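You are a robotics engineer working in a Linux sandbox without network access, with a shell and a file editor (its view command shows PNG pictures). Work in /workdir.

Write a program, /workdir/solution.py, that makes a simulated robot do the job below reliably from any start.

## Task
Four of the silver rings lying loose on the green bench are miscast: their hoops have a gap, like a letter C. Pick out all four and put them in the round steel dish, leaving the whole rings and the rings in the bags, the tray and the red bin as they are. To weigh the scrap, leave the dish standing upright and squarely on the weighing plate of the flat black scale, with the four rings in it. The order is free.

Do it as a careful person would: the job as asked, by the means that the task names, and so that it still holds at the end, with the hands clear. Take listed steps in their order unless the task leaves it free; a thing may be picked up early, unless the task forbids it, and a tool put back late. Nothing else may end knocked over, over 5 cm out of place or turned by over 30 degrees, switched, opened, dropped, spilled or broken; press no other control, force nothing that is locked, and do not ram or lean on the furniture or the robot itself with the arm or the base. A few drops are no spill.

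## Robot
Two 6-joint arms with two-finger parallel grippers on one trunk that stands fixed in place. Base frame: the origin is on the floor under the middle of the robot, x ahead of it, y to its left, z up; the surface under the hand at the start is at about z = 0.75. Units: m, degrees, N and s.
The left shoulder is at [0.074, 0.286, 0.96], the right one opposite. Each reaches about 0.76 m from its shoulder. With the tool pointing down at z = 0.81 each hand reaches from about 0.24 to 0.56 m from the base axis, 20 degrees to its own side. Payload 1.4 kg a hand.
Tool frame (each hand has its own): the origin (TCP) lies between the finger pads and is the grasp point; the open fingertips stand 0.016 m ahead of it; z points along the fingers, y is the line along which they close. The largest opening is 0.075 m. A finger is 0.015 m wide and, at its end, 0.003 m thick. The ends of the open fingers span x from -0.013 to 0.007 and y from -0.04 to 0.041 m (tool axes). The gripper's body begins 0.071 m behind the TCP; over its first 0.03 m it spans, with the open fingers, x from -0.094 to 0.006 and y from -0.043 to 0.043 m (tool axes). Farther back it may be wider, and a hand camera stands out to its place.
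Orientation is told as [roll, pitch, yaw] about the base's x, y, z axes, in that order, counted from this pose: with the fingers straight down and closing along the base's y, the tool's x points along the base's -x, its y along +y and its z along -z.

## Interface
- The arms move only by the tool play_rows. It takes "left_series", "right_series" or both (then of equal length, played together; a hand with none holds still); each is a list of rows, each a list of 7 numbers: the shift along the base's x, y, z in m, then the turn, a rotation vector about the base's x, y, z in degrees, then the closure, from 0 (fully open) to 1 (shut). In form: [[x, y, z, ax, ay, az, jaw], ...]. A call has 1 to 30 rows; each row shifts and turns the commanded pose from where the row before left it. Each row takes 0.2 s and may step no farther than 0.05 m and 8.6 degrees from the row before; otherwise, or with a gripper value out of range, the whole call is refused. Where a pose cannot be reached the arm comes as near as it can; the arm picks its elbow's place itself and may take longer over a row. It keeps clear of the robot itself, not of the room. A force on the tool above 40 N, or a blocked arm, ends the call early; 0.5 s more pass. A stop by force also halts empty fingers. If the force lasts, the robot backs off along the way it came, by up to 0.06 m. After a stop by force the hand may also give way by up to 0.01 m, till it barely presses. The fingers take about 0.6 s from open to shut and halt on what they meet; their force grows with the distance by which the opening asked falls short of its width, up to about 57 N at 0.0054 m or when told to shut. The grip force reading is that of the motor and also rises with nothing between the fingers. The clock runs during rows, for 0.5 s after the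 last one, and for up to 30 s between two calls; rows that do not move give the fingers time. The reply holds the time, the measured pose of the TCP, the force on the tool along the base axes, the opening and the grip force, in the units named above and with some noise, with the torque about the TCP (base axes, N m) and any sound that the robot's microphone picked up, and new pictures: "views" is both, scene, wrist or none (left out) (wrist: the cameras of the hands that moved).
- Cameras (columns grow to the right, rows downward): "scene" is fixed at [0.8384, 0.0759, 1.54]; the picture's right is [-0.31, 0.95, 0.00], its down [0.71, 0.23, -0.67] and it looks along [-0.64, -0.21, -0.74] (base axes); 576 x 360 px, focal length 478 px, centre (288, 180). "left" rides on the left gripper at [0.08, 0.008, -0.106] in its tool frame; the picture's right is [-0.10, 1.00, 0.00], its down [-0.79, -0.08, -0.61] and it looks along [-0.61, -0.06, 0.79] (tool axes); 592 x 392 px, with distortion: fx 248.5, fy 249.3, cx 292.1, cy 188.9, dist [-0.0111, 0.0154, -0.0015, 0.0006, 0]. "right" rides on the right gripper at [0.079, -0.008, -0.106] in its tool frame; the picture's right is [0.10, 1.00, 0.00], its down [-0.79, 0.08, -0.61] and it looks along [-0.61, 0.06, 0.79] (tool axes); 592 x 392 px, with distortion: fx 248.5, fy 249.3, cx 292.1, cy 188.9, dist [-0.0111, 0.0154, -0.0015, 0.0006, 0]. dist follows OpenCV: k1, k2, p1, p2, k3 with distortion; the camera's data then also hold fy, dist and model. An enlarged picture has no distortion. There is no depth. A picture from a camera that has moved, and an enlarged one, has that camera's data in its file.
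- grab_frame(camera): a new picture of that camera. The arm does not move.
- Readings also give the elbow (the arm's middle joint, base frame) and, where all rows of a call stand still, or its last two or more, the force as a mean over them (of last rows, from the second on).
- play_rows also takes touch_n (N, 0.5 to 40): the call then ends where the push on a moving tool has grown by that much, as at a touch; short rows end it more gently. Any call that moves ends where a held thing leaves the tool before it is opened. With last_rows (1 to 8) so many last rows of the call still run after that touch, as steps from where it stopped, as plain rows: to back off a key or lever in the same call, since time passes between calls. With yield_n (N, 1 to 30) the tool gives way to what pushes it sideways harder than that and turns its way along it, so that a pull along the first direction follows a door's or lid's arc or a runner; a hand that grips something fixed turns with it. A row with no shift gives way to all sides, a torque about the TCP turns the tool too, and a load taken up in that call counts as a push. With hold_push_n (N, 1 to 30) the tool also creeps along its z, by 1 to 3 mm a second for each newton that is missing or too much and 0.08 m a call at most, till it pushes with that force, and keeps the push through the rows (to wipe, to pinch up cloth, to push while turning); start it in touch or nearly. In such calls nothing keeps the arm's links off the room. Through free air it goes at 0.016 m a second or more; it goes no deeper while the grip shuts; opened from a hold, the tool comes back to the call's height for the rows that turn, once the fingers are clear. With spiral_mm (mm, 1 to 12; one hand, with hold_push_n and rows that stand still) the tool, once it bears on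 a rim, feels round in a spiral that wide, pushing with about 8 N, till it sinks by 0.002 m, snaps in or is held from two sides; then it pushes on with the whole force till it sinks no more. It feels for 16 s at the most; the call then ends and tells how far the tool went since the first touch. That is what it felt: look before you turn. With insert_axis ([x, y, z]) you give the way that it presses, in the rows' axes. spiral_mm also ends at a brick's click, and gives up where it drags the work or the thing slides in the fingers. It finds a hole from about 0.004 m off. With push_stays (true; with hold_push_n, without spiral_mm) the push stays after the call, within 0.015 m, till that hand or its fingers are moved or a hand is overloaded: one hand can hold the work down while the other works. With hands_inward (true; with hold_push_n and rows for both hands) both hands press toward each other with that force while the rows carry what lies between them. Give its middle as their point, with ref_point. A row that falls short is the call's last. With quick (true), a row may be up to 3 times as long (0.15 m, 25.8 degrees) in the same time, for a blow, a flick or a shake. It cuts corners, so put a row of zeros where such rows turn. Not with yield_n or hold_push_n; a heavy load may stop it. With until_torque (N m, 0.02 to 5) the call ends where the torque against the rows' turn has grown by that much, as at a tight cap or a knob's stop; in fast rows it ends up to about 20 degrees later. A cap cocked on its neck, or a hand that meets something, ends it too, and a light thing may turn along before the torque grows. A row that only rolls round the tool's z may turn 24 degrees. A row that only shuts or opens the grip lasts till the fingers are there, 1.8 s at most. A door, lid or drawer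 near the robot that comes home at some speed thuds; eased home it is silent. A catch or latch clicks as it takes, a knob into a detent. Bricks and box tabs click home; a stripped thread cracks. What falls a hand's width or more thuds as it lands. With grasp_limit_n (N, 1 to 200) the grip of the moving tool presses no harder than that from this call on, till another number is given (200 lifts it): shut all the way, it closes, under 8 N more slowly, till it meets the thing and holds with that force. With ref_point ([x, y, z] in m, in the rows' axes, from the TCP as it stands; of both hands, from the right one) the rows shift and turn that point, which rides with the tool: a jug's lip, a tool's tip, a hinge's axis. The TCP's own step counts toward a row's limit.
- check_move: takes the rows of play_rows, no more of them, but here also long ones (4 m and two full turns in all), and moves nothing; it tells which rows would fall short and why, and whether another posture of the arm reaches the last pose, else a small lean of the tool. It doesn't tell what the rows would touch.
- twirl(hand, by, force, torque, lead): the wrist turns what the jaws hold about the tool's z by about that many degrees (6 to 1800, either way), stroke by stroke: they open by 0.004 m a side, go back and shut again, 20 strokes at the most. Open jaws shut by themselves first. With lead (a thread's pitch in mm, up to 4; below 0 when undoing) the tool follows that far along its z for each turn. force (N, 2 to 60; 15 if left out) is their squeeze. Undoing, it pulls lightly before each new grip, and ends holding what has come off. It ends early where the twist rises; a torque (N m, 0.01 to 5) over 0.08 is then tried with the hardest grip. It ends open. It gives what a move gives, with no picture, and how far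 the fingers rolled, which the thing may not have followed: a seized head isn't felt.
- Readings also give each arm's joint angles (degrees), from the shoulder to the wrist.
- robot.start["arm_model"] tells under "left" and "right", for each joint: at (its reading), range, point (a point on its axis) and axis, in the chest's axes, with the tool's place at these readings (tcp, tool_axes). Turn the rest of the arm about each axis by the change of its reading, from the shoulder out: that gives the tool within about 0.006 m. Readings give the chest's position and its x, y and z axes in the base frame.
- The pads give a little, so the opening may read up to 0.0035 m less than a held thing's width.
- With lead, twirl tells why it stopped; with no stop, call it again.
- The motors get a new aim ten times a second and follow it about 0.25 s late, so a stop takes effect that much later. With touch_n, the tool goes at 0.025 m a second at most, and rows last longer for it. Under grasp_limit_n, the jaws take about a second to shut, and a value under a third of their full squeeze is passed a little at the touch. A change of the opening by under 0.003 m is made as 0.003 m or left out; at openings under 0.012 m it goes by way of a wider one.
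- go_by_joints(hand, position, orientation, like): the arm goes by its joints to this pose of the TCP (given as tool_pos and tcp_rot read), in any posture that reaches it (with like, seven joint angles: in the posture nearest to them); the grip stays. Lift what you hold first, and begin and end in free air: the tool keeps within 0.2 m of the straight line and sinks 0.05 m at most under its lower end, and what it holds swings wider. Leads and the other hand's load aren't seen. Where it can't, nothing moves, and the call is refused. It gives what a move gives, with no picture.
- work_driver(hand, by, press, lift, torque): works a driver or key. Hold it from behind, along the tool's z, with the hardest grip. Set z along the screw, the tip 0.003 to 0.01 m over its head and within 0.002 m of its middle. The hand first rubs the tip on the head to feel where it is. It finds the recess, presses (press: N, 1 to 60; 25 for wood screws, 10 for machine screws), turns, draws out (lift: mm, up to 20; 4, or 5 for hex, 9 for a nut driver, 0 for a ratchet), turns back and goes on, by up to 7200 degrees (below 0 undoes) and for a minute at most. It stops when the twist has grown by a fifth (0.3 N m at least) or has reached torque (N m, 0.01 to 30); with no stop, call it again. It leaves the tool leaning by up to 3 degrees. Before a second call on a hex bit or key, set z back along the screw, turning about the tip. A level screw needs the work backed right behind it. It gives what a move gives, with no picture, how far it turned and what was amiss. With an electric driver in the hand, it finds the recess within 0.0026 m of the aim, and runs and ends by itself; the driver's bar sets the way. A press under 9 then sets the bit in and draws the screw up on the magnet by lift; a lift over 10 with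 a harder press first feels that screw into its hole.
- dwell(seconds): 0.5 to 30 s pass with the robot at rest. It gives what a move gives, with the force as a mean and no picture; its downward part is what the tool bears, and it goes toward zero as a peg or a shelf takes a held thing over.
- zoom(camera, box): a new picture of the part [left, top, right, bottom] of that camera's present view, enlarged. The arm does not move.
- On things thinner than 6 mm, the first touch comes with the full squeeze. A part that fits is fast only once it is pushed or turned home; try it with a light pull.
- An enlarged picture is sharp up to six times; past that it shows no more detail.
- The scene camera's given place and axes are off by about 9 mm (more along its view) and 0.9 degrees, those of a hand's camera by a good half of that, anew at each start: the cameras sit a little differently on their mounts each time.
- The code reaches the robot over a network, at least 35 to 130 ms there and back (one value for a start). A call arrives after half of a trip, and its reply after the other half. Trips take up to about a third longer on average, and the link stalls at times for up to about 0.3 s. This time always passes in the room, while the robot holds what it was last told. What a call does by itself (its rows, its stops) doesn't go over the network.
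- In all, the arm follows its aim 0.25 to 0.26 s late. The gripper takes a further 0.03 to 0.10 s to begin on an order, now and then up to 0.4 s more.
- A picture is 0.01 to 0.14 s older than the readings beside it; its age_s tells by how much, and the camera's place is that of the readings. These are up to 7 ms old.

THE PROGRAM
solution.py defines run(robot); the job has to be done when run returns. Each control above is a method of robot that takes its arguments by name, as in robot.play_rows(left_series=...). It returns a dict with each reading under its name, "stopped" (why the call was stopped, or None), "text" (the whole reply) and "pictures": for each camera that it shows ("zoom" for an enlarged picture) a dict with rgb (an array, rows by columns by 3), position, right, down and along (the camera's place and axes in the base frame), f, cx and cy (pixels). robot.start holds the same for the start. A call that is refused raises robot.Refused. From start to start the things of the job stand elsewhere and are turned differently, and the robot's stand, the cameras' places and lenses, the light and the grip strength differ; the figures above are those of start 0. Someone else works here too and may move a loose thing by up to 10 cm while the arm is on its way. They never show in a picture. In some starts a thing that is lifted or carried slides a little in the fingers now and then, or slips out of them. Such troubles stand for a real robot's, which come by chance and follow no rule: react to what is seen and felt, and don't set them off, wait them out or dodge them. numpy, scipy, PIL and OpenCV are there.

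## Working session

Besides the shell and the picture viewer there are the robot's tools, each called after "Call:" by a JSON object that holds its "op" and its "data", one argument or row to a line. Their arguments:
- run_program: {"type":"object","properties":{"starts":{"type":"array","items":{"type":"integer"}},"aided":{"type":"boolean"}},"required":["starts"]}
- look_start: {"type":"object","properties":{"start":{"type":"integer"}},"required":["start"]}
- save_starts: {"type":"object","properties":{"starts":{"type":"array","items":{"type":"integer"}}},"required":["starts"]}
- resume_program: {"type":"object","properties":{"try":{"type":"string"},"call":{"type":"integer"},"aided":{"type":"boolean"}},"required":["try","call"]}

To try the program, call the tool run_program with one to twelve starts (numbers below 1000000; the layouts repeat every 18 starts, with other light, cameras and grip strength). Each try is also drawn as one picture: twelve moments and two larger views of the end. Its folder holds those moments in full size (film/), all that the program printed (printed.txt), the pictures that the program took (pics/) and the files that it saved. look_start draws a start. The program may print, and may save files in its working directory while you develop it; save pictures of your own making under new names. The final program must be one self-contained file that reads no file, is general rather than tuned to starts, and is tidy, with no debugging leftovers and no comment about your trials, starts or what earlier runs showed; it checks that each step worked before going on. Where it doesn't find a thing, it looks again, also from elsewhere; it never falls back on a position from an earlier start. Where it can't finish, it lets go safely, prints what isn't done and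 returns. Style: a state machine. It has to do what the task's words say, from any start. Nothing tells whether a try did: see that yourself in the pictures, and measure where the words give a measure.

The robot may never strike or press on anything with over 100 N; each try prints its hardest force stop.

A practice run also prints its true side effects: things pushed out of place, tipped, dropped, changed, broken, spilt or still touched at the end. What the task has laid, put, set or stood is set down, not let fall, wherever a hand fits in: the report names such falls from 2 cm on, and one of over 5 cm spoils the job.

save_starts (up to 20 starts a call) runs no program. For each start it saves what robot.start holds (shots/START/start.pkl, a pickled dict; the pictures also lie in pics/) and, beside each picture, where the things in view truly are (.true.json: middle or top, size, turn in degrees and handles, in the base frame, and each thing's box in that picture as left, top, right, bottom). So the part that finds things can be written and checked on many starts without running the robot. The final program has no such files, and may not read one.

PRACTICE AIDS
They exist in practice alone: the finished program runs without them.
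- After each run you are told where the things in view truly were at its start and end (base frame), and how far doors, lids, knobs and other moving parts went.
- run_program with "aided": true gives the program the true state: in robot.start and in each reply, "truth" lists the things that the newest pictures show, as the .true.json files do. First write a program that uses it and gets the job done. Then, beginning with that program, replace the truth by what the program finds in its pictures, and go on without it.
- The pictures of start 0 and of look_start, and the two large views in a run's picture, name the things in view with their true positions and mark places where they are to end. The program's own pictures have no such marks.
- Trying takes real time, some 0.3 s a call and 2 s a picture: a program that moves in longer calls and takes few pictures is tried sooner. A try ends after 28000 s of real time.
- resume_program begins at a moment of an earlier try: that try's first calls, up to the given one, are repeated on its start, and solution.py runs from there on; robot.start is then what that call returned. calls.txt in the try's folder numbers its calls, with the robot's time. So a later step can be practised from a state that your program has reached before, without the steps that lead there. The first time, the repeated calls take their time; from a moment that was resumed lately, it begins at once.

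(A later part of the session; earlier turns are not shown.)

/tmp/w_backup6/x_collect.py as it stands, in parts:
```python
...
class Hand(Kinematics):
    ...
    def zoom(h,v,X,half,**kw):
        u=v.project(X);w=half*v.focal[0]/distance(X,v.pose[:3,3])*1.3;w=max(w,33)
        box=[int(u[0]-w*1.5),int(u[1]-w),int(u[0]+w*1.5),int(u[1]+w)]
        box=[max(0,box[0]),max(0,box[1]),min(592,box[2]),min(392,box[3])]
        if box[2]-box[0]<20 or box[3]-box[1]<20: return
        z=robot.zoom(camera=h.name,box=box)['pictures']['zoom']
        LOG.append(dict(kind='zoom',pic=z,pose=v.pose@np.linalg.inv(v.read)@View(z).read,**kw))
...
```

View /workdir/runs/025_start501/film.png

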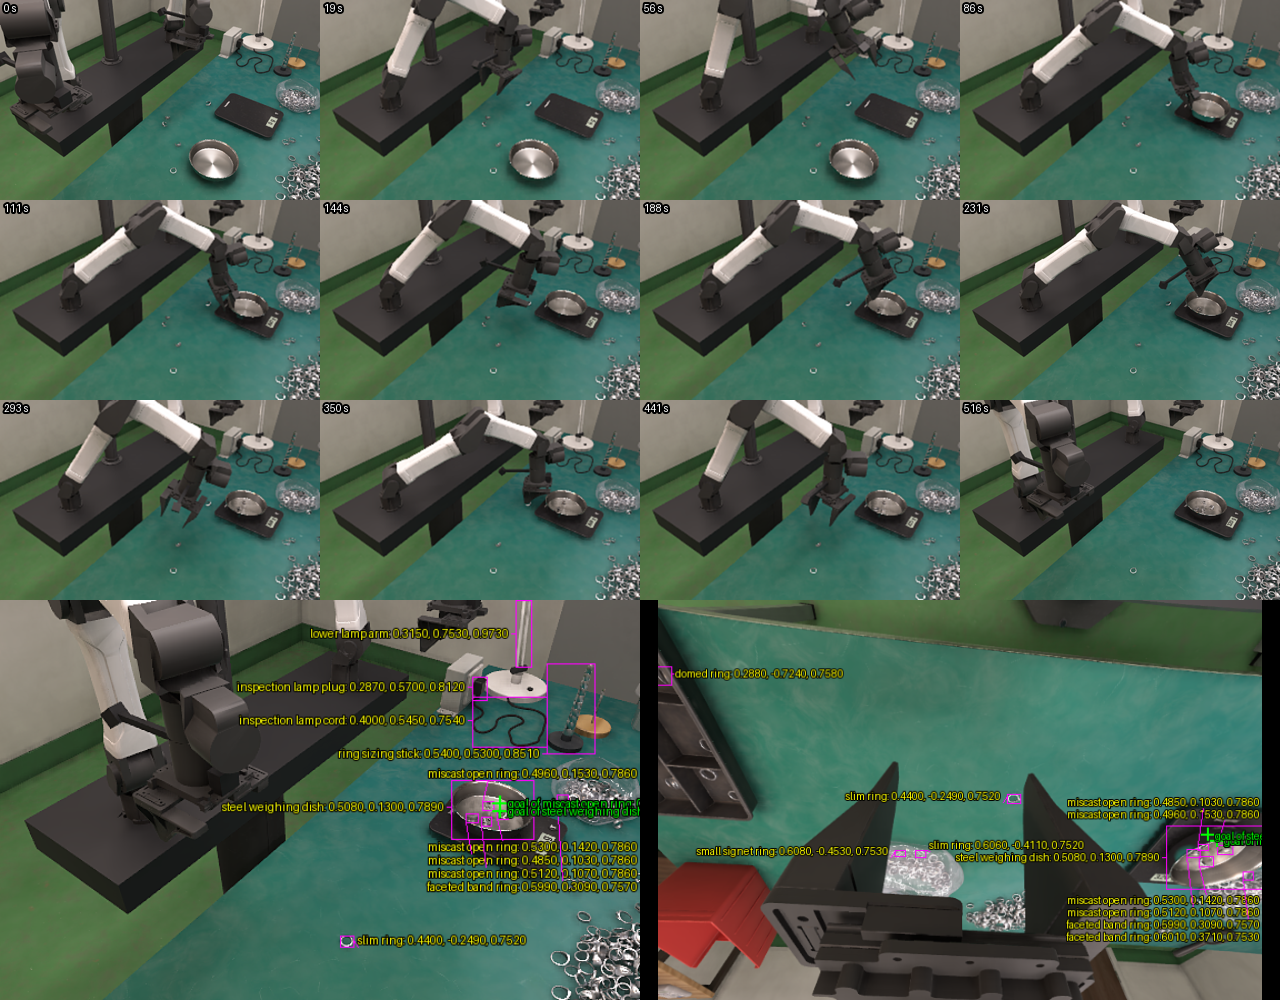

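```bash
cd /workdir; ls runs/025_start501 runs/025_start501/film | head -40; cat runs/025_start501/printed.txt; cut -c1-200 runs/025_start501/calls.txt | sed -n 50,215p
```

```text
runs/025_start501:
calls.txt
film
film.png
pics
printed.txt
solution.py

runs/025_start501/film:
00_0s.png
01_19s.png
02_56s.png
03_86s.png
04_111s.png
05_144s.png
06_188s.png
07_231s.png
08_293s.png
09_350s.png
10_441s.png
11_516s.png
pinch: the arm does not get to its place
carry: the arm stopped: stopped in row 6 (right hand): the held thing left the tool; the commanded pose is now the measured one
50 119.0 s play_rows
51 121.8 s play_rows
52 125.0 s play_rows
53 126.5 s play_rows
54 128.5 s play_rows
55 131.2 s play_rows
56 131.3 s grab_frame
57 136.1 s play_rows
58 136.2 s grab_frame
59 137.1 s zoom
60 144.1 s play_rows
61 145.9 s play_rows
62 145.9 s grab_frame
63 147.5 s zoom
64 154.8 s play_rows
65 156.6 s play_rows
66 156.7 s grab_frame
67 157.6 s zoom
68 159.3 s play_rows
69 161.2 s play_rows
70 163.6 s play_rows
71 166.2 s play_rows
72 169.9 s play_rows
73 177.0 s play_rows
74 177.1 s grab_frame
75 177.9 s grab_frame
76 180.6 s play_rows
77 183.3 s play_rows
78 184.7 s play_rows
79 187.5 s play_rows
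80 194.0 s play_rows
81 194.1 s grab_frame
82 195.1 s zoom
83 201.9 s play_rows
84 203.9 s play_rows
85 204.0 s grab_frame
86 205.2 s zoom
87 209.9 s play_rows
88 211.8 s play_rows
89 211.9 s grab_frame
90 212.7 s zoom
91 214.5 s play_rows
92 216.1 s play_rows
93 218.4 s play_rows
94 220.8 s play_rows
95 224.4 s play_rows
96 230.8 s play_rows
97 231.0 s grab_frame
98 231.5 s grab_frame
99 234.2 s play_rows
100 236.8 s play_rows
101 238.2 s play_rows
102 241.5 s play_rows
103 248.1 s play_rows
104 248.2 s grab_frame
105 249.2 s zoom
106 252.0 s play_rows
107 252.1 s grab_frame
108 253.1 s zoom
109 261.1 s play_rows
110 262.5 s play_rows
111 264.4 s play_rows
112 264.5 s grab_frame
113 265.4 s zoom
114 267.2 s play_rows
115 268.9 s play_rows
116 269.9 s play_rows
117 270.9 s play_rows
118 272.1 s play_rows
119 273.1 s play_rows
120 274.1 s play_rows
121 276.5 s play_rows
122 280.8 s play_rows
123 280.9 s grab_frame
124 284.0 s play_rows
125 284.1 s grab_frame
126 289.2 s play_rows
127 289.3 s grab_frame
128 293.1 s play_rows
129 293.2 s grab_frame
130 299.9 s play_rows
131 300.9 s play_rows
132 301.0 s grab_frame
133 303.9 s play_rows
134 303.9 s grab_frame
135 312.8 s play_rows
136 312.9 s grab_frame
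137 324.8 s play_rows
138 326.0 s play_rows
139 326.1 s grab_frame
140 330.8 s play_rows
141 330.9 s grab_frame
142 331.8 s zoom
143 334.6 s play_rows
144 334.7 s grab_frame
145 335.7 s zoom
146 343.4 s play_rows
147 345.2 s play_rows
148 347.1 s play_rows
149 347.2 s grab_frame
150 347.9 s zoom
151 349.6 s play_rows
152 350.8 s play_rows
153 352.7 s play_rows
154 354.0 s play_rows
155 355.0 s play_rows
156 356.2 s play_rows
157 357.4 s play_rows
158 358.6 s play_rows
159 361.1 s play_rows
160 363.4 s play_rows
161 367.2 s play_rows
162 374.7 s play_rows
163 376.8 s play_rows
164 378.2 s play_rows
165 379.6 s play_rows
166 385.5 s play_rows
167 385.6 s grab_frame
168 388.7 s play_rows
169 388.8 s grab_frame
170 393.6 s play_rows
171 393.9 s grab_frame
172 397.8 s play_rows
173 397.9 s grab_frame
174 404.6 s play_rows
175 405.6 s play_rows
176 405.7 s grab_frame
177 408.6 s play_rows
178 408.6 s grab_frame
179 418.2 s play_rows
180 418.3 s grab_frame
181 430.1 s play_rows
182 431.4 s play_rows
183 431.4 s grab_frame
184 436.0 s play_rows
185 436.1 s grab_frame
186 437.0 s zoom
187 441.3 s play_rows
188 441.4 s grab_frame
189 442.4 s zoom
190 450.7 s play_rows
191 452.5 s play_rows
192 452.6 s grab_frame
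193 453.6 s zoom
194 455.2 s play_rows
195 456.4 s play_rows
196 458.4 s play_rows
197 459.7 s play_rows
198 462.3 s play_rows
199 464.7 s play_rows
200 468.1 s play_rows
201 474.8 s play_rows
202 474.9 s grab_frame
203 475.3 s grab_frame
204 478.4 s play_rows
205 481.5 s play_rows
206 482.9 s play_rows
207 486.5 s play_rows
208 493.0 s play_rows
209 493.2 s grab_frame
210 500.8 s play_rows
211 506.4 s play_rows
212 506.5 s grab_frame
213 507.4 s zoom
214 514.3 s play_rows
215 515.5 s play_rows
```

```bash
cd /workdir; ls runs/025_start501/pics | grep -v json | tr '\n' ' '; python3 - <<'E'
from PIL import Image
import glob
d='runs/025_start501/pics/'
names=['107_right','108_zoom','112_right','113_zoom','149_right','150_zoom']
ims=[Image.open(glob.glob(d+n+'*.png')[0]).resize((592,392)) for n in names]
W=Image.new('RGB',(592*2,392*3))
for i,im in enumerate(ims): W.paste(im,(592*(i%2),392*(i//2)))
W.save('w/v501.png')
E
```

```text
000_left.png 000_right.png 000_scene.png 004_scene.png 006_right.png 009_right.png 012_right.png 014_right.png 018_right.png 020_right.png 023_scene.png 027_right.png 031_right.png 053_right.png 057_right.png 072_right.png 075_right.png 076_zoom.png 080_right.png 081_zoom.png 085_right.png 086_zoom.png 095_right.png 096_scene.png 103_right.png 104_zoom.png 108_right.png 109_zoom.png 112_right.png 113_zoom.png 122_right.png 123_scene.png 130_right.png 131_zoom.png 133_right.png 134_zoom.png 139_right.png 140_zoom.png 151_right.png 153_right.png 155_right.png 158_right.png 161_right.png 163_right.png 166_scene.png 169_right.png 172_right.png 173_zoom.png 175_right.png 176_zoom.png 180_right.png 181_zoom.png 200_right.png 202_right.png 204_right.png 207_right.png 210_right.png 212_right.png 214_scene.png 217_right.png 219_right.png 220_zoom.png 223_right.png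 224_zoom.png 227_right.png 228_zoom.png 238_right.png 239_scene.png 245_right.png 249_right.png 250_zoom.png Traceback (most recent call last):
  File "<stdin>", line 5, in <module>
IndexError: list index out of range
```

View /workdir/w/v501.png

```text
The path /workdir/w/v501.png does not exist. Please provide a valid path.
```

View /workdir/runs/025_start501/film/09_350s.png

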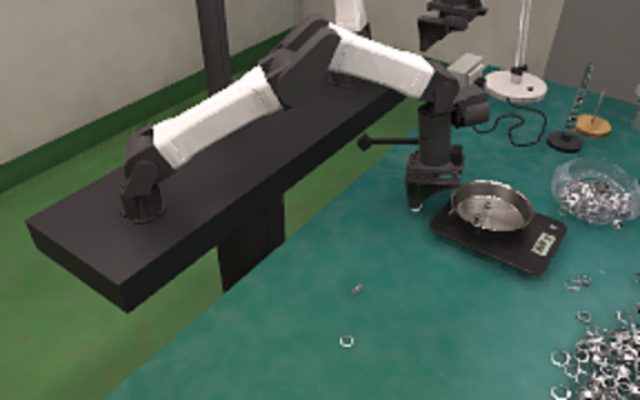

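```bash
cd /workdir; python3 - <<'E'
from PIL import Image
import glob
d='runs/025_start501/pics/'
names=['133_right','134_zoom','139_right','140_zoom','180_right','181_zoom']
ims=[Image.open(glob.glob(d+n+'*.png')[0]).resize((592,392)) for n in names]
W=Image.new('RGB',(592*2,392*3))
for i,im in enumerate(ims): W.paste(im,(592*(i%2),392*(i//2)))
W.save('w/v501.png')
E
cat > solution.py <<'E'
import numpy as np
def run(robot):
    s = robot.start
    print(s["text"][:1500])
    r = robot.grab_frame(camera="scene")
    r = robot.zoom(camera="scene", box=[330, 110, 510, 230])
    r = robot.grab_frame(camera="right")
    r = robot.dwell(seconds=1)
    print(r["text"][:1500])
E
```

```text
(no output)
```

View /workdir/w/v501.png

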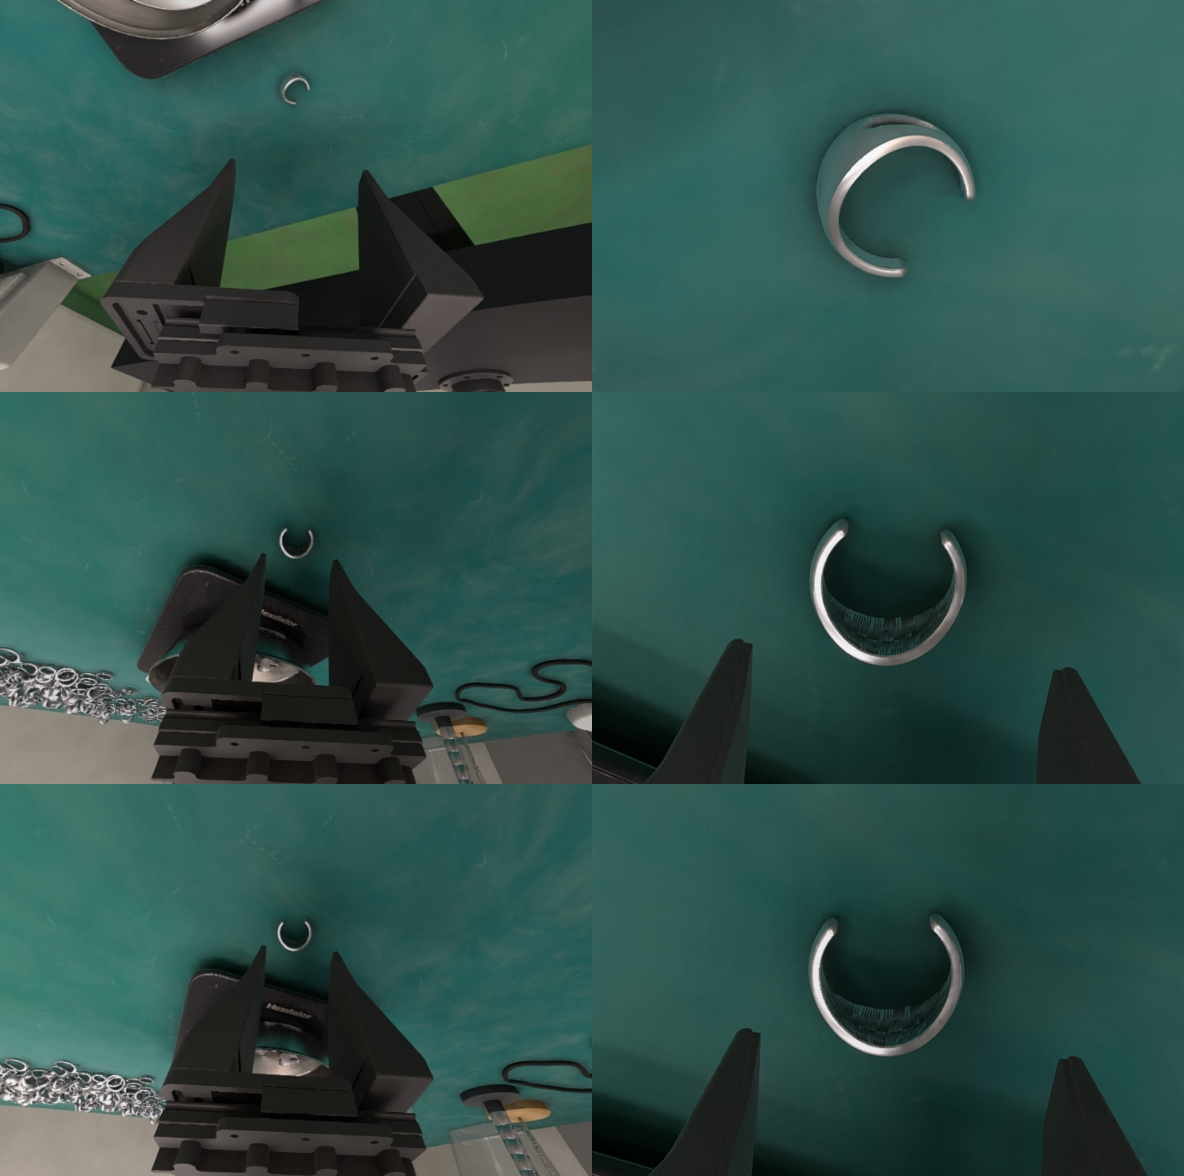

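Call:
{"op": "resume_program", "data": {
  "try": "025_start501",
  "call": 120
}}

```text
start 501: the program ran to its end; ended at 276 s after 4 calls; force stops 0; side effects: none; picture: runs/026_start501/film.png
truly, at the start (base frame, m): miscast open ring middle [0.394, -0.152, 0.754], turned -34.0 degrees; steel weighing dish middle [0.528, -0.163, 0.771], turned -88.0 degrees; miscast open ring middle [0.301, -0.1, 0.754], turned -137.0 degrees; miscast open ring middle [0.373, 0.103, 0.754], turned 28.0 degrees; miscast open ring middle [0.288, -0.062, 0.754], turned -64.0 degrees; bench scale pan top [0.512, 0.13, 0.768], turned 90.0 degrees; bench scale middle [0.53, 0.13, 0.759], turned 90.0 degrees; domed ring middle [0.288, -0.724, 0.758], turned 90.0 degrees; domed ring middle [0.247, -0.748, 0.758], turned -133.0 degrees; small signet ring middle [0.382, -0.724, 0.757], turned 90.0 degrees; slim ring middle [0.44, -0.249, 0.752], turned 90.0 degrees; ribbed ring middle [0.29, -0.806, 0.758], turned 4.0 degrees; faceted band ring middle [0.435, -0.748, 0.757], turned -133.0 degrees; bench scale tare button middle [0.616, 0.185, 0.769], slid to -0.0 (shut 0.0, open 0.002); faceted band ring middle [0.476, -0.725, 0.757], turned 90.0 degrees; sorting tray middle [0.36, -0.81, 0.767], turned -180.0 degrees
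truly, at the end (base frame, m): miscast open ring middle [0.394, -0.152, 0.754], turned -34.0 degrees; steel weighing dish middle [0.508, 0.13, 0.789], turned -65.0 degrees; miscast open ring middle [0.496, 0.153, 0.786], turned -137.0 degrees; miscast open ring middle [0.373, 0.103, 0.754], turned 28.0 degrees; miscast open ring middle [0.497, 0.108, 0.786], turned -139.0 degrees; bench scale pan top [0.512, 0.13, 0.768], turned 90.0 degrees; bench scale middle [0.53, 0.13, 0.759], turned 90.0 degrees; bench scale tare button middle [0.616, 0.185, 0.769], slid to -0.0 (shut 0.0, open 0.002); inspection lamp plug middle [0.287, 0.57, 0.812], turned 90.0 degrees; faceted band ring middle [0.614, 0.261, 0.759], turned -20.0 degrees; faceted band ring middle [0.599, 0.309, 0.757], turned -83.0 degrees; faceted band ring middle [0.607, 0.302, 0.756], turned -31.0 degrees; faceted band ring middle [0.623, 0.291, 0.763], turned 12.0 degrees; faceted band ring middle [0.632, 0.28, 0.759], turned -42.0 degrees; faceted band ring middle [0.621, 0.297, 0.767], turned -58.0 degrees; faceted band ring middle [0.622, 0.295, 0.753], turned -19.0 degrees
truly, parts that move: bench scale tare button slides from 0 (shut) to 2 (open) mm: -0 at the start, -0 to -0 on the way, -0 at the end; lower lamp arm turns from -25 (shut) to 15 (open) degrees: -0 at the start, -0 to -0 on the way, -0 at the end
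clock: 274.1
left_tool_pos: [0.2398, 0.3617, 0.9901]
left_tcp_rot: [0.5, -0.4, -0.2]
left_ft_force: [1.1, 0.1, -0.7]
left_torque: [0.02, 0.03, 0.04]
left_width: 0.075
left_grip_force: 0.1
left_joint angles: [-15.1, -9.2, 0.0, 110.7, 78.0, 90.4, -15.3]
left_elbow: [0.0379, 0.294, 1.2209]
right_tool_pos: [0.3669, 0.1158, 0.7819]
right_tcp_rot: [3.3, -12.7, 26.1]
right_ft_force: [3.6, 5.8, 0.3]
right_torque: [0.0, 0.09, -0.03]
right_width: 0.0389
right_grip_force: 0.0
right_joint angles: [52.3, 63.1, 0.0, 53.0, 51.1, 92.6, 25.5]
right_elbow: [0.2159, -0.0981, 1.079]
right joints allow a turn about the tool's z of: [90.0, -150.0]
chest position: [-0.0001, -0.0001, 0.9601]
chest axes: [[1.0, 0.0, 0.0], [0.0, 1.0, 0.0], [0.0, 0.0, 1.0]]
clock: 276.0
left_tool_pos: [0.2398, 0.3617, 0.9901]
left_tcp_rot: [0.5, -0.4, -0.2]
left_ft_force: [0.1, 0.6, -0.4]
left_mean force: [0.22, 0.16, -0.22]
left_torque: [0.04, 0.01, -0.01]
left_width: 0.075
left_grip_force: 0.0
left_joint angles: [-15.1, -9.2, 0.0, 110.7, 78.0, 90.4, -15.3]
left_elbow: [0.0379, 0.294, 1.2209]
right_tool_pos: [0.367, 0.1155, 0.7815]
right_tcp_rot: [3.3, -12.6, 26.1]
right_ft_force: [0.7, 2.2, 0.2]
right_mean force: [0.64, 1.33, 0.73]
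right_torque: [-0.01, 0.01, -0.03]
right_width: 0.0389
right_grip_force: 0.0
right_joint angles: [52.3, 63.1, 0.0, 53.0, 51.1, 92.6, 25.5]
right_elbow: [0.2159, -0.0981, 1.079]
chest position: [-0.0001, -0.0001, 0.9601]
chest axes: [[1.0, 0.0, 0.0], [0.0, 1.0, 0.0], [0.0, 0.0, 1.0]]
```

```bash
cd /workdir; cat > solution.py <<'E'
import numpy as np
def run(robot):
    s = robot.start
    print("POSE", s["clock"], s["right_tool_pos"], s["right_tcp_rot"], s["right_joint angles"], s["right_ft_force"])
E
```

```text
(no output)
```

Call:
{"op": "resume_program", "data": {
  "try": "025_start501",
  "call": 114
}}

```text
start 501: the program ran to its end; ended at 267 s after 0 calls; force stops 0; side effects: none; picture: runs/027_start501/film.png
truly, at the start (base frame, m): miscast open ring middle [0.394, -0.152, 0.754], turned -34.0 degrees; steel weighing dish middle [0.528, -0.163, 0.771], turned -88.0 degrees; miscast open ring middle [0.301, -0.1, 0.754], turned -137.0 degrees; miscast open ring middle [0.373, 0.103, 0.754], turned 28.0 degrees; miscast open ring middle [0.288, -0.062, 0.754], turned -64.0 degrees; bench scale pan top [0.512, 0.13, 0.768], turned 90.0 degrees; bench scale middle [0.53, 0.13, 0.759], turned 90.0 degrees; domed ring middle [0.288, -0.724, 0.758], turned 90.0 degrees; domed ring middle [0.247, -0.748, 0.758], turned -133.0 degrees; small signet ring middle [0.382, -0.724, 0.757], turned 90.0 degrees; slim ring middle [0.44, -0.249, 0.752], turned 90.0 degrees; ribbed ring middle [0.29, -0.806, 0.758], turned 4.0 degrees; faceted band ring middle [0.435, -0.748, 0.757], turned -133.0 degrees; bench scale tare button middle [0.616, 0.185, 0.769], slid to -0.0 (shut 0.0, open 0.002); faceted band ring middle [0.476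, -0.725, 0.757], turned 90.0 degrees; sorting tray middle [0.36, -0.81, 0.767], turned -180.0 degrees
truly, at the end (base frame, m): miscast open ring middle [0.394, -0.152, 0.754], turned -34.0 degrees; steel weighing dish middle [0.508, 0.13, 0.789], turned -65.0 degrees; miscast open ring middle [0.496, 0.153, 0.786], turned -137.0 degrees; miscast open ring middle [0.373, 0.103, 0.754], turned 28.0 degrees; miscast open ring middle [0.497, 0.108, 0.786], turned -139.0 degrees; bench scale pan top [0.512, 0.13, 0.768], turned 90.0 degrees; bench scale middle [0.53, 0.13, 0.759], turned 90.0 degrees; bench scale tare button middle [0.616, 0.185, 0.769], slid to -0.0 (shut 0.0, open 0.002); inspection lamp plug middle [0.287, 0.57, 0.812], turned 90.0 degrees; faceted band ring middle [0.614, 0.261, 0.759], turned -20.0 degrees; faceted band ring middle [0.599, 0.309, 0.757], turned -83.0 degrees; faceted band ring middle [0.623, 0.291, 0.763], turned 12.0 degrees; faceted band ring middle [0.632, 0.28, 0.759], turned -42.0 degrees; small signet ring middle [0.686, 0.076, 0.753], turned -45.0 degrees; faceted band ring middle [0.651, 0.271, 0.761], turned 128.0 degrees; faceted band ring middle [0.642, 0.291, 0.772], turned -120.0 degrees
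truly, parts that move: bench scale tare button slides from 0 (shut) to 2 (open) mm: -0 at the start, -0 to -0 on the way, -0 at the end; lower lamp arm turns from -25 (shut) to 15 (open) degrees: -0 at the start, -0 to -0 on the way, -0 at the end
POSE 267.2 [0.3619, 0.1126, 0.7933] [2.8, -11.9, 26.3] [52.6, 61.7, 0.0, 53.1, 53.3, 92.7, 25.7] [-1.3, 0.0, 1.3]
```

Call:
{"op": "resume_program", "data": {
  "try": "025_start501",
  "call": 115
}}

```text
start 501: the program ran to its end; ended at 269 s after 0 calls; force stops 0; side effects: none; picture: runs/028_start501/film.png
truly, at the start (base frame, m): miscast open ring middle [0.394, -0.152, 0.754], turned -34.0 degrees; steel weighing dish middle [0.528, -0.163, 0.771], turned -88.0 degrees; miscast open ring middle [0.301, -0.1, 0.754], turned -137.0 degrees; miscast open ring middle [0.373, 0.103, 0.754], turned 28.0 degrees; miscast open ring middle [0.288, -0.062, 0.754], turned -64.0 degrees; bench scale pan top [0.512, 0.13, 0.768], turned 90.0 degrees; bench scale middle [0.53, 0.13, 0.759], turned 90.0 degrees; domed ring middle [0.288, -0.724, 0.758], turned 90.0 degrees; domed ring middle [0.247, -0.748, 0.758], turned -133.0 degrees; small signet ring middle [0.382, -0.724, 0.757], turned 90.0 degrees; slim ring middle [0.44, -0.249, 0.752], turned 90.0 degrees; ribbed ring middle [0.29, -0.806, 0.758], turned 4.0 degrees; faceted band ring middle [0.435, -0.748, 0.757], turned -133.0 degrees; bench scale tare button middle [0.616, 0.185, 0.769], slid to -0.0 (shut 0.0, open 0.002); faceted band ring middle [0.476, -0.725, 0.757], turned 90.0 degrees; sorting tray middle [0.36, -0.81, 0.767], turned -180.0 degrees
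truly, at the end (base frame, m): miscast open ring middle [0.394, -0.152, 0.754], turned -34.0 degrees; steel weighing dish middle [0.508, 0.13, 0.789], turned -65.0 degrees; miscast open ring middle [0.496, 0.153, 0.786], turned -137.0 degrees; miscast open ring middle [0.373, 0.103, 0.754], turned 28.0 degrees; miscast open ring middle [0.497, 0.108, 0.786], turned -139.0 degrees; bench scale pan top [0.512, 0.13, 0.768], turned 90.0 degrees; bench scale middle [0.53, 0.13, 0.759], turned 90.0 degrees; bench scale tare button middle [0.616, 0.185, 0.769], slid to -0.0 (shut 0.0, open 0.002); inspection lamp plug middle [0.287, 0.57, 0.812], turned 90.0 degrees; faceted band ring middle [0.614, 0.261, 0.759], turned -20.0 degrees; faceted band ring middle [0.599, 0.309, 0.757], turned -83.0 degrees; faceted band ring middle [0.607, 0.302, 0.756], turned -31.0 degrees; faceted band ring middle [0.623, 0.291, 0.763], turned 12.0 degrees; faceted band ring middle [0.632, 0.28, 0.759], turned -42.0 degrees; faceted band ring middle [0.621, 0.297, 0.767], turned -58.0 degrees; small signet ring middle [0.686, 0.076, 0.753], turned -45.0 degrees
truly, parts that move: bench scale tare button slides from 0 (shut) to 2 (open) mm: -0 at the start, -0 to -0 on the way, -0 at the end
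POSE 268.9 [0.3638, 0.1139, 0.7807] [2.9, -12.1, 26.3] [52.5, 63.1, 0.0, 53.2, 51.6, 92.7, 25.6] [-2.5, -1.7, 1.5]
```

Call:
{"op": "resume_program", "data": {
  "try": "025_start501",
  "call": 116
}}

```text
start 501: the program ran to its end; ended at 270 s after 0 calls; force stops 0; side effects: none; picture: runs/029_start501/film.png
truly, at the start (base frame, m): miscast open ring middle [0.394, -0.152, 0.754], turned -34.0 degrees; steel weighing dish middle [0.528, -0.163, 0.771], turned -88.0 degrees; miscast open ring middle [0.301, -0.1, 0.754], turned -137.0 degrees; miscast open ring middle [0.373, 0.103, 0.754], turned 28.0 degrees; miscast open ring middle [0.288, -0.062, 0.754], turned -64.0 degrees; bench scale pan top [0.512, 0.13, 0.768], turned 90.0 degrees; bench scale middle [0.53, 0.13, 0.759], turned 90.0 degrees; domed ring middle [0.288, -0.724, 0.758], turned 90.0 degrees; domed ring middle [0.247, -0.748, 0.758], turned -133.0 degrees; small signet ring middle [0.382, -0.724, 0.757], turned 90.0 degrees; slim ring middle [0.44, -0.249, 0.752], turned 90.0 degrees; ribbed ring middle [0.29, -0.806, 0.758], turned 4.0 degrees; faceted band ring middle [0.435, -0.748, 0.757], turned -133.0 degrees; bench scale tare button middle [0.616, 0.185, 0.769], slid to -0.0 (shut 0.0, open 0.002); faceted band ring middle [0.476, -0.725, 0.757], turned 90.0 degrees; sorting tray middle [0.36, -0.81, 0.767], turned -180.0 degrees
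truly, at the end (base frame, m): miscast open ring middle [0.394, -0.152, 0.754], turned -34.0 degrees; steel weighing dish middle [0.508, 0.13, 0.789], turned -65.0 degrees; miscast open ring middle [0.496, 0.153, 0.786], turned -137.0 degrees; miscast open ring middle [0.373, 0.103, 0.754], turned 28.0 degrees; miscast open ring middle [0.497, 0.108, 0.786], turned -139.0 degrees; bench scale pan top [0.512, 0.13, 0.768], turned 90.0 degrees; bench scale middle [0.53, 0.13, 0.759], turned 90.0 degrees; bench scale tare button middle [0.616, 0.185, 0.769], slid to -0.0 (shut 0.0, open 0.002); inspection lamp plug middle [0.287, 0.57, 0.812], turned 90.0 degrees; faceted band ring middle [0.614, 0.261, 0.759], turned -20.0 degrees; faceted band ring middle [0.599, 0.309, 0.757], turned -83.0 degrees; faceted band ring middle [0.607, 0.302, 0.756], turned -31.0 degrees; faceted band ring middle [0.623, 0.291, 0.763], turned 12.0 degrees; faceted band ring middle [0.632, 0.28, 0.759], turned -42.0 degrees; faceted band ring middle [0.621, 0.297, 0.767], turned -58.0 degrees; small signet ring middle [0.686, 0.076, 0.753], turned -45.0 degrees
truly, parts that move: bench scale tare button slides from 0 (shut) to 2 (open) mm: -0 at the start, -0 to -0 on the way, -0 at the end
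POSE 269.9 [0.365, 0.114, 0.7797] [3.0, -12.2, 26.2] [52.4, 63.2, 0.0, 53.3, 51.3, 92.7, 25.5] [-0.9, 0.5, 1.2]
```

Call:
{"op": "resume_program", "data": {
  "try": "025_start501",
  "call": 117
}}

```text
start 501: the program ran to its end; ended at 271 s after 0 calls; force stops 0; side effects: none; picture: runs/030_start501/film.png
truly, at the start (base frame, m): miscast open ring middle [0.394, -0.152, 0.754], turned -34.0 degrees; steel weighing dish middle [0.528, -0.163, 0.771], turned -88.0 degrees; miscast open ring middle [0.301, -0.1, 0.754], turned -137.0 degrees; miscast open ring middle [0.373, 0.103, 0.754], turned 28.0 degrees; miscast open ring middle [0.288, -0.062, 0.754], turned -64.0 degrees; bench scale pan top [0.512, 0.13, 0.768], turned 90.0 degrees; bench scale middle [0.53, 0.13, 0.759], turned 90.0 degrees; domed ring middle [0.288, -0.724, 0.758], turned 90.0 degrees; domed ring middle [0.247, -0.748, 0.758], turned -133.0 degrees; small signet ring middle [0.382, -0.724, 0.757], turned 90.0 degrees; slim ring middle [0.44, -0.249, 0.752], turned 90.0 degrees; ribbed ring middle [0.29, -0.806, 0.758], turned 4.0 degrees; faceted band ring middle [0.435, -0.748, 0.757], turned -133.0 degrees; bench scale tare button middle [0.616, 0.185, 0.769], slid to -0.0 (shut 0.0, open 0.002); faceted band ring middle [0.476, -0.725, 0.757], turned 90.0 degrees; sorting tray middle [0.36, -0.81, 0.767], turned -180.0 degrees
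truly, at the end (base frame, m): miscast open ring middle [0.394, -0.152, 0.754], turned -34.0 degrees; steel weighing dish middle [0.508, 0.13, 0.789], turned -65.0 degrees; miscast open ring middle [0.496, 0.153, 0.786], turned -137.0 degrees; miscast open ring middle [0.373, 0.103, 0.754], turned 28.0 degrees; miscast open ring middle [0.497, 0.108, 0.786], turned -139.0 degrees; bench scale pan top [0.512, 0.13, 0.768], turned 90.0 degrees; bench scale middle [0.53, 0.13, 0.759], turned 90.0 degrees; bench scale tare button middle [0.616, 0.185, 0.769], slid to -0.0 (shut 0.0, open 0.002); inspection lamp plug middle [0.287, 0.57, 0.812], turned 90.0 degrees; faceted band ring middle [0.614, 0.261, 0.759], turned -20.0 degrees; faceted band ring middle [0.599, 0.309, 0.757], turned -83.0 degrees; faceted band ring middle [0.607, 0.302, 0.756], turned -31.0 degrees; faceted band ring middle [0.623, 0.291, 0.763], turned 12.0 degrees; faceted band ring middle [0.632, 0.28, 0.759], turned -42.0 degrees; faceted band ring middle [0.621, 0.297, 0.767], turned -58.0 degrees; small signet ring middle [0.686, 0.076, 0.753], turned -45.0 degrees
truly, parts that move: bench scale tare button slides from 0 (shut) to 2 (open) mm: -0 at the start, -0 to -0 on the way, -0 at the end
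POSE 270.9 [0.3623, 0.1105, 0.7797] [2.6, -11.3, 26.1] [52.4, 63.2, 0.0, 53.3, 52.3, 92.7, 25.8] [-4.0, -3.9, 0.0]
```

Call:
{"op": "resume_program", "data": {
  "try": "025_start501",
  "call": 118
}}

```text
start 501: the program ran to its end; ended at 272 s after 0 calls; force stops 0; side effects: none; picture: runs/031_start501/film.png
truly, at the start (base frame, m): miscast open ring middle [0.394, -0.152, 0.754], turned -34.0 degrees; steel weighing dish middle [0.528, -0.163, 0.771], turned -88.0 degrees; miscast open ring middle [0.301, -0.1, 0.754], turned -137.0 degrees; miscast open ring middle [0.373, 0.103, 0.754], turned 28.0 degrees; miscast open ring middle [0.288, -0.062, 0.754], turned -64.0 degrees; bench scale pan top [0.512, 0.13, 0.768], turned 90.0 degrees; bench scale middle [0.53, 0.13, 0.759], turned 90.0 degrees; domed ring middle [0.288, -0.724, 0.758], turned 90.0 degrees; domed ring middle [0.247, -0.748, 0.758], turned -133.0 degrees; small signet ring middle [0.382, -0.724, 0.757], turned 90.0 degrees; slim ring middle [0.44, -0.249, 0.752], turned 90.0 degrees; ribbed ring middle [0.29, -0.806, 0.758], turned 4.0 degrees; faceted band ring middle [0.435, -0.748, 0.757], turned -133.0 degrees; bench scale tare button middle [0.616, 0.185, 0.769], slid to -0.0 (shut 0.0, open 0.002); faceted band ring middle [0.476, -0.725, 0.757], turned 90.0 degrees; sorting tray middle [0.36, -0.81, 0.767], turned -180.0 degrees
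truly, at the end (base frame, m): miscast open ring middle [0.394, -0.152, 0.754], turned -34.0 degrees; steel weighing dish middle [0.508, 0.13, 0.789], turned -65.0 degrees; miscast open ring middle [0.496, 0.153, 0.786], turned -137.0 degrees; miscast open ring middle [0.373, 0.103, 0.754], turned 28.0 degrees; miscast open ring middle [0.497, 0.108, 0.786], turned -139.0 degrees; bench scale pan top [0.512, 0.13, 0.768], turned 90.0 degrees; bench scale middle [0.53, 0.13, 0.759], turned 90.0 degrees; bench scale tare button middle [0.616, 0.185, 0.769], slid to -0.0 (shut 0.0, open 0.002); inspection lamp plug middle [0.287, 0.57, 0.812], turned 90.0 degrees; faceted band ring middle [0.614, 0.261, 0.759], turned -20.0 degrees; faceted band ring middle [0.599, 0.309, 0.757], turned -83.0 degrees; faceted band ring middle [0.607, 0.302, 0.756], turned -31.0 degrees; faceted band ring middle [0.623, 0.291, 0.763], turned 12.0 degrees; faceted band ring middle [0.632, 0.28, 0.759], turned -42.0 degrees; faceted band ring middle [0.621, 0.297, 0.767], turned -58.0 degrees; small signet ring middle [0.686, 0.076, 0.753], turned -45.0 degrees
truly, parts that move: bench scale tare button slides from 0 (shut) to 2 (open) mm: -0 at the start, -0 to -0 on the way, -0 at the end
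POSE 272.1 [0.3654, 0.1137, 0.7793] [3.2, -12.1, 26.5] [52.2, 63.2, 0.0, 53.4, 51.1, 92.3, 25.2] [-0.7, 0.7, 0.1]
```

Call:
{"op": "resume_program", "data": {
  "try": "025_start501",
  "call": 119
}}

```text
start 501: the program ran to its end; ended at 273 s after 0 calls; force stops 0; side effects: none; picture: runs/032_start501/film.png
truly, at the start (base frame, m): miscast open ring middle [0.394, -0.152, 0.754], turned -34.0 degrees; steel weighing dish middle [0.528, -0.163, 0.771], turned -88.0 degrees; miscast open ring middle [0.301, -0.1, 0.754], turned -137.0 degrees; miscast open ring middle [0.373, 0.103, 0.754], turned 28.0 degrees; miscast open ring middle [0.288, -0.062, 0.754], turned -64.0 degrees; bench scale pan top [0.512, 0.13, 0.768], turned 90.0 degrees; bench scale middle [0.53, 0.13, 0.759], turned 90.0 degrees; domed ring middle [0.288, -0.724, 0.758], turned 90.0 degrees; domed ring middle [0.247, -0.748, 0.758], turned -133.0 degrees; small signet ring middle [0.382, -0.724, 0.757], turned 90.0 degrees; slim ring middle [0.44, -0.249, 0.752], turned 90.0 degrees; ribbed ring middle [0.29, -0.806, 0.758], turned 4.0 degrees; faceted band ring middle [0.435, -0.748, 0.757], turned -133.0 degrees; bench scale tare button middle [0.616, 0.185, 0.769], slid to -0.0 (shut 0.0, open 0.002); faceted band ring middle [0.476, -0.725, 0.757], turned 90.0 degrees; sorting tray middle [0.36, -0.81, 0.767], turned -180.0 degrees
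truly, at the end (base frame, m): miscast open ring middle [0.394, -0.152, 0.754], turned -34.0 degrees; steel weighing dish middle [0.508, 0.13, 0.789], turned -65.0 degrees; miscast open ring middle [0.496, 0.153, 0.786], turned -137.0 degrees; miscast open ring middle [0.373, 0.103, 0.754], turned 28.0 degrees; miscast open ring middle [0.497, 0.108, 0.786], turned -139.0 degrees; bench scale pan top [0.512, 0.13, 0.768], turned 90.0 degrees; bench scale middle [0.53, 0.13, 0.759], turned 90.0 degrees; bench scale tare button middle [0.616, 0.185, 0.769], slid to -0.0 (shut 0.0, open 0.002); inspection lamp plug middle [0.287, 0.57, 0.812], turned 90.0 degrees; faceted band ring middle [0.614, 0.261, 0.759], turned -20.0 degrees; faceted band ring middle [0.599, 0.309, 0.757], turned -83.0 degrees; faceted band ring middle [0.607, 0.302, 0.756], turned -31.0 degrees; faceted band ring middle [0.623, 0.291, 0.763], turned 12.0 degrees; faceted band ring middle [0.632, 0.28, 0.759], turned -42.0 degrees; faceted band ring middle [0.621, 0.297, 0.767], turned -58.0 degrees; small signet ring middle [0.686, 0.076, 0.753], turned -45.0 degrees
truly, parts that move: bench scale tare button slides from 0 (shut) to 2 (open) mm: -0 at the start, -0 to -0 on the way, -0 at the end
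POSE 273.1 [0.3617, 0.1115, 0.7773] [2.9, -11.4, 26.2] [52.4, 63.1, 0.0, 53.9, 51.4, 92.4, 25.7] [-3.2, -3.4, -0.6]
```

```bash
cd /workdir; cat > solution.py <<'E'
import numpy as np
def run(robot):
    s = robot.start
    print("POSE", s["clock"], s["right_tool_pos"], s["right_tcp_rot"], s["right_width"], s["right_grip_force"])
    r = robot.grab_frame(camera="right")
    for t in r.get("truth", []):
        if "miscast" in str(t): print(t)
    r = robot.zoom(camera="right", box=[230, 120, 370, 215])
E
cat w/x_debug.py
```

```text
import pickle, time, traceback
LOG = []
np.set_printoptions(precision=1, suppress=True, linewidth=170)
class Spy:
    def __init__(s, robot): s.r = robot; s.start = robot.start; s.Refused = robot.Refused; s.n = 0; s.job = None; s.state = ''; s.clock = 0
    def __getattr__(s, name):
        def call(**kw):
            r = getattr(s.r, name)(**kw); s.n += 1; s.clock = r.get('clock', s.clock)
            e = dict(n=s.n, call=name, state=s.state, kw=kw, reply=r)
            if s.job: e.update(hand=s.job.hand.name, error=s.job.hand.error.copy(), command=s.job.hand.command.copy(), joints=s.job.hand.joints.copy(), width=s.job.hand.width)
            LOG.append(e)
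            odd = [k + ': ' + str(v) for k, v in r.items() if 'reach' in k or 'sound' in k or 'heard' in k]
            if r.get('stopped') or odd: note('   ! %d %s %s %s' % (s.n, s.state, str(r.get('stopped'))[:150], [o[:150] for o in odd]))
            return r
        return call
NOTES = []; LAST = []
_init = Ring.__init__
def _noted(s, *a): _init(s, *a); LAST[:] = [s]
Ring.__init__ = _noted
def note(t): NOTES.append(t)
def run(robot):
    spy = Spy(robot); job = Job(spy); spy.job = job; seq = []
    def wrapped(name):
        f = getattr(job, name)
        def g(*a):
            spy.state = name; extra = ''
            try: nxt = f(*a)
            except Exception as ex:
                note('%d %s RAISED %s' % (spy.n, name, str(ex)[:120])); seq.append(name[:3].upper()); raise
            finally:
                LOG.append(dict(call='state', state=name, dish=job.dish.place.copy(), scale=job.scale.place.copy(), ring=LAST[-1].place.copy() if LAST else None, grasp=job.grasp, target=job.target, scene=job.calibration and job.calibration.scene.pose))
            h = job.hand
            if name in ('inspect', 'approach') and job.ring is not None: r = LAST[-1]; op = r.is_open(); extra = '%s y%.0f r%.1f f%.2f %s %s' % ((r.xy * 1e3).round(1), r.yaw, r.radius * 1e3, r.fit, '', op) + (' STANDING %s y%.0f' % (job.ring.xy * 1e3, job.ring.yaw) if isinstance(job.ring, StandingRing) and job.ring.found else '')
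            if name == 'survey': extra = 'dish %s %.2f scale %s %.1f %.2f spots %s mount %s' % (job.dish.place * [1e3, 1e3, 1e3, 1, 1, 1], job.dish.support, job.scale.xy * 1e3, wrap(job.scale.place[5]), job.scale.support, (np.array(job.spots) * 1e3).round().astype(int).tolist(), h.error[6:9] * 1e3)
            if name == 'pinch': extra = 'w %.1f lean %.0f rel %.0f' % (h.width * 1e3, np.degrees(np.arccos(min(1,-job.grasp[2, 2]))), wrap(bearing(job.grasp[:2, 1]) - 90 - job.ring.yaw, 180))
            if name in ('carry', 'grip_dish'): extra = 'w %.1f dish %s %.2f lean %.0f' % (h.width * 1e3, job.dish.place[:3] * 1e3, job.dish.support, np.degrees(np.arccos(min(1, -job.target[2, 2]))))
            if name == 'count': extra = 'dish %s %.2f scores %s' % (job.dish.place[:3] * 1e3, job.dish.support, (np.array(job.seen) * 1e3).round().tolist())
            if name == 'size_up': extra = 'off %s dish %.2f scale %.2f' % ((job.dish.place[:3] - job.scale.pan - [0, 0, .042]) * 1e3, job.dish.support, job.scale.support)
            note('%d %.0fs %s %s' % (spy.n, spy.clock, name, extra)); seq.append(name[:3])
            return nxt
        g.__name__ = name
        setattr(job, name, g)
    for name in STATES: wrapped(name)
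    try: job.run()
    except Exception: print(traceback.format_exc()[-600:])
    print(' '.join(seq).replace('ins app pin car lay cou', 'R'), '| %d calls %.0f s' % (spy.n, spy.clock))
    open('notes.txt', 'w').write('\n'.join(NOTES) + '\n')
    pickle.dump(dict(log=LOG, start=robot.start), open('log.pkl', 'wb'))
STATES = ['map_bench', 'survey', 'inspect', 'count', 'approach', 'pinch', 'carry', 'lay', 'size_up', 'grip_dish', 'shift_dish', 'set_down', 'recover', 'change_hands', 'finish']
```

Call:
{"op": "resume_program", "data": {
  "try": "025_start501",
  "call": 162,
  "aided": true
}}

```text
start 501: the program ran to its end; ended at 374 s after 2 calls; force stops 0; side effects: ring miscast is still touched; picture: runs/033_start501/film.png
truly, at the start (base frame, m): miscast open ring middle [0.394, -0.152, 0.754], turned -34.0 degrees; steel weighing dish middle [0.528, -0.163, 0.771], turned -88.0 degrees; miscast open ring middle [0.301, -0.1, 0.754], turned -137.0 degrees; miscast open ring middle [0.373, 0.103, 0.754], turned 28.0 degrees; miscast open ring middle [0.288, -0.062, 0.754], turned -64.0 degrees; bench scale pan top [0.512, 0.13, 0.768], turned 90.0 degrees; bench scale middle [0.53, 0.13, 0.759], turned 90.0 degrees; domed ring middle [0.288, -0.724, 0.758], turned 90.0 degrees; domed ring middle [0.247, -0.748, 0.758], turned -133.0 degrees; small signet ring middle [0.382, -0.724, 0.757], turned 90.0 degrees; slim ring middle [0.44, -0.249, 0.752], turned 90.0 degrees; ribbed ring middle [0.29, -0.806, 0.758], turned 4.0 degrees; faceted band ring middle [0.435, -0.748, 0.757], turned -133.0 degrees; bench scale tare button middle [0.616, 0.185, 0.769], slid to -0.0 (shut 0.0, open 0.002); faceted band ring middle [0.476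, -0.725, 0.757], turned 90.0 degrees; sorting tray middle [0.36, -0.81, 0.767], turned -180.0 degrees
truly, at the end (base frame, m): miscast open ring middle [0.394, -0.152, 0.754], turned -34.0 degrees; steel weighing dish middle [0.508, 0.13, 0.789], turned -65.0 degrees; miscast open ring middle [0.496, 0.153, 0.786], turned -137.0 degrees; miscast open ring middle [0.448, 0.096, 0.832], turned 93.0 degrees; miscast open ring middle [0.497, 0.108, 0.786], turned -139.0 degrees; bench scale pan top [0.512, 0.13, 0.768], turned 90.0 degrees; bench scale middle [0.53, 0.13, 0.759], turned 90.0 degrees; bench scale tare button middle [0.616, 0.185, 0.769], slid to -0.0 (shut 0.0, open 0.002); faceted band ring middle [0.614, 0.261, 0.759], turned -20.0 degrees; small signet ring middle [0.686, 0.076, 0.753], turned -45.0 degrees; small signet ring middle [0.701, 0.099, 0.753], turned -69.0 degrees; inspection lamp plug middle [0.287, 0.57, 0.812], turned 90.0 degrees; faceted band ring middle [0.632, 0.28, 0.759], turned -42.0 degrees; faceted band ring middle [0.599, 0.309, 0.757], turned -83.0 degrees; faceted band ring middle [0.607, 0.302, 0.756], turned -31.0 degrees; faceted band ring middle [0.623, 0.291, 0.763], turned 12.0 degrees
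truly, parts that move: bench scale tare button slides from 0 (shut) to 2 (open) mm: -0 at the start, -0 to -0 on the way, -0 at the end; lower lamp arm turns from -25 (shut) to 15 (open) degrees: -0 at the start, -0 to -0 on the way, -0 at the end
POSE 374.2 [0.4422, 0.0992, 0.8534] [-14.6, -17.6, 85.7] 0.0221 16.7
{'name': 'miscast open ring', 'centre': [0.394, -0.152, 0.754], 'size': [0.019, 0.02, 0.013], 'yaw': -34.0, 'tilt': 14, 'foot_top_z': [0.746, 0.763]}
{'name': 'miscast open ring', 'centre': [0.496, 0.153, 0.786], 'size': [0.019, 0.02, 0.013], 'yaw': -137.0, 'tilt': 14, 'foot_top_z': [0.778, 0.795]}
{'name': 'miscast open ring', 'centre': [0.448, 0.096, 0.832], 'size': [0.021, 0.023, 0.013], 'yaw': 93.0, 'tilt': 40, 'foot_top_z': [0.819, 0.845]}
{'name': 'miscast open ring', 'centre': [0.497, 0.108, 0.786], 'size': [0.017, 0.018, 0.013], 'yaw': -139.0, 'tilt': 15, 'foot_top_z': [0.778, 0.795]}
```

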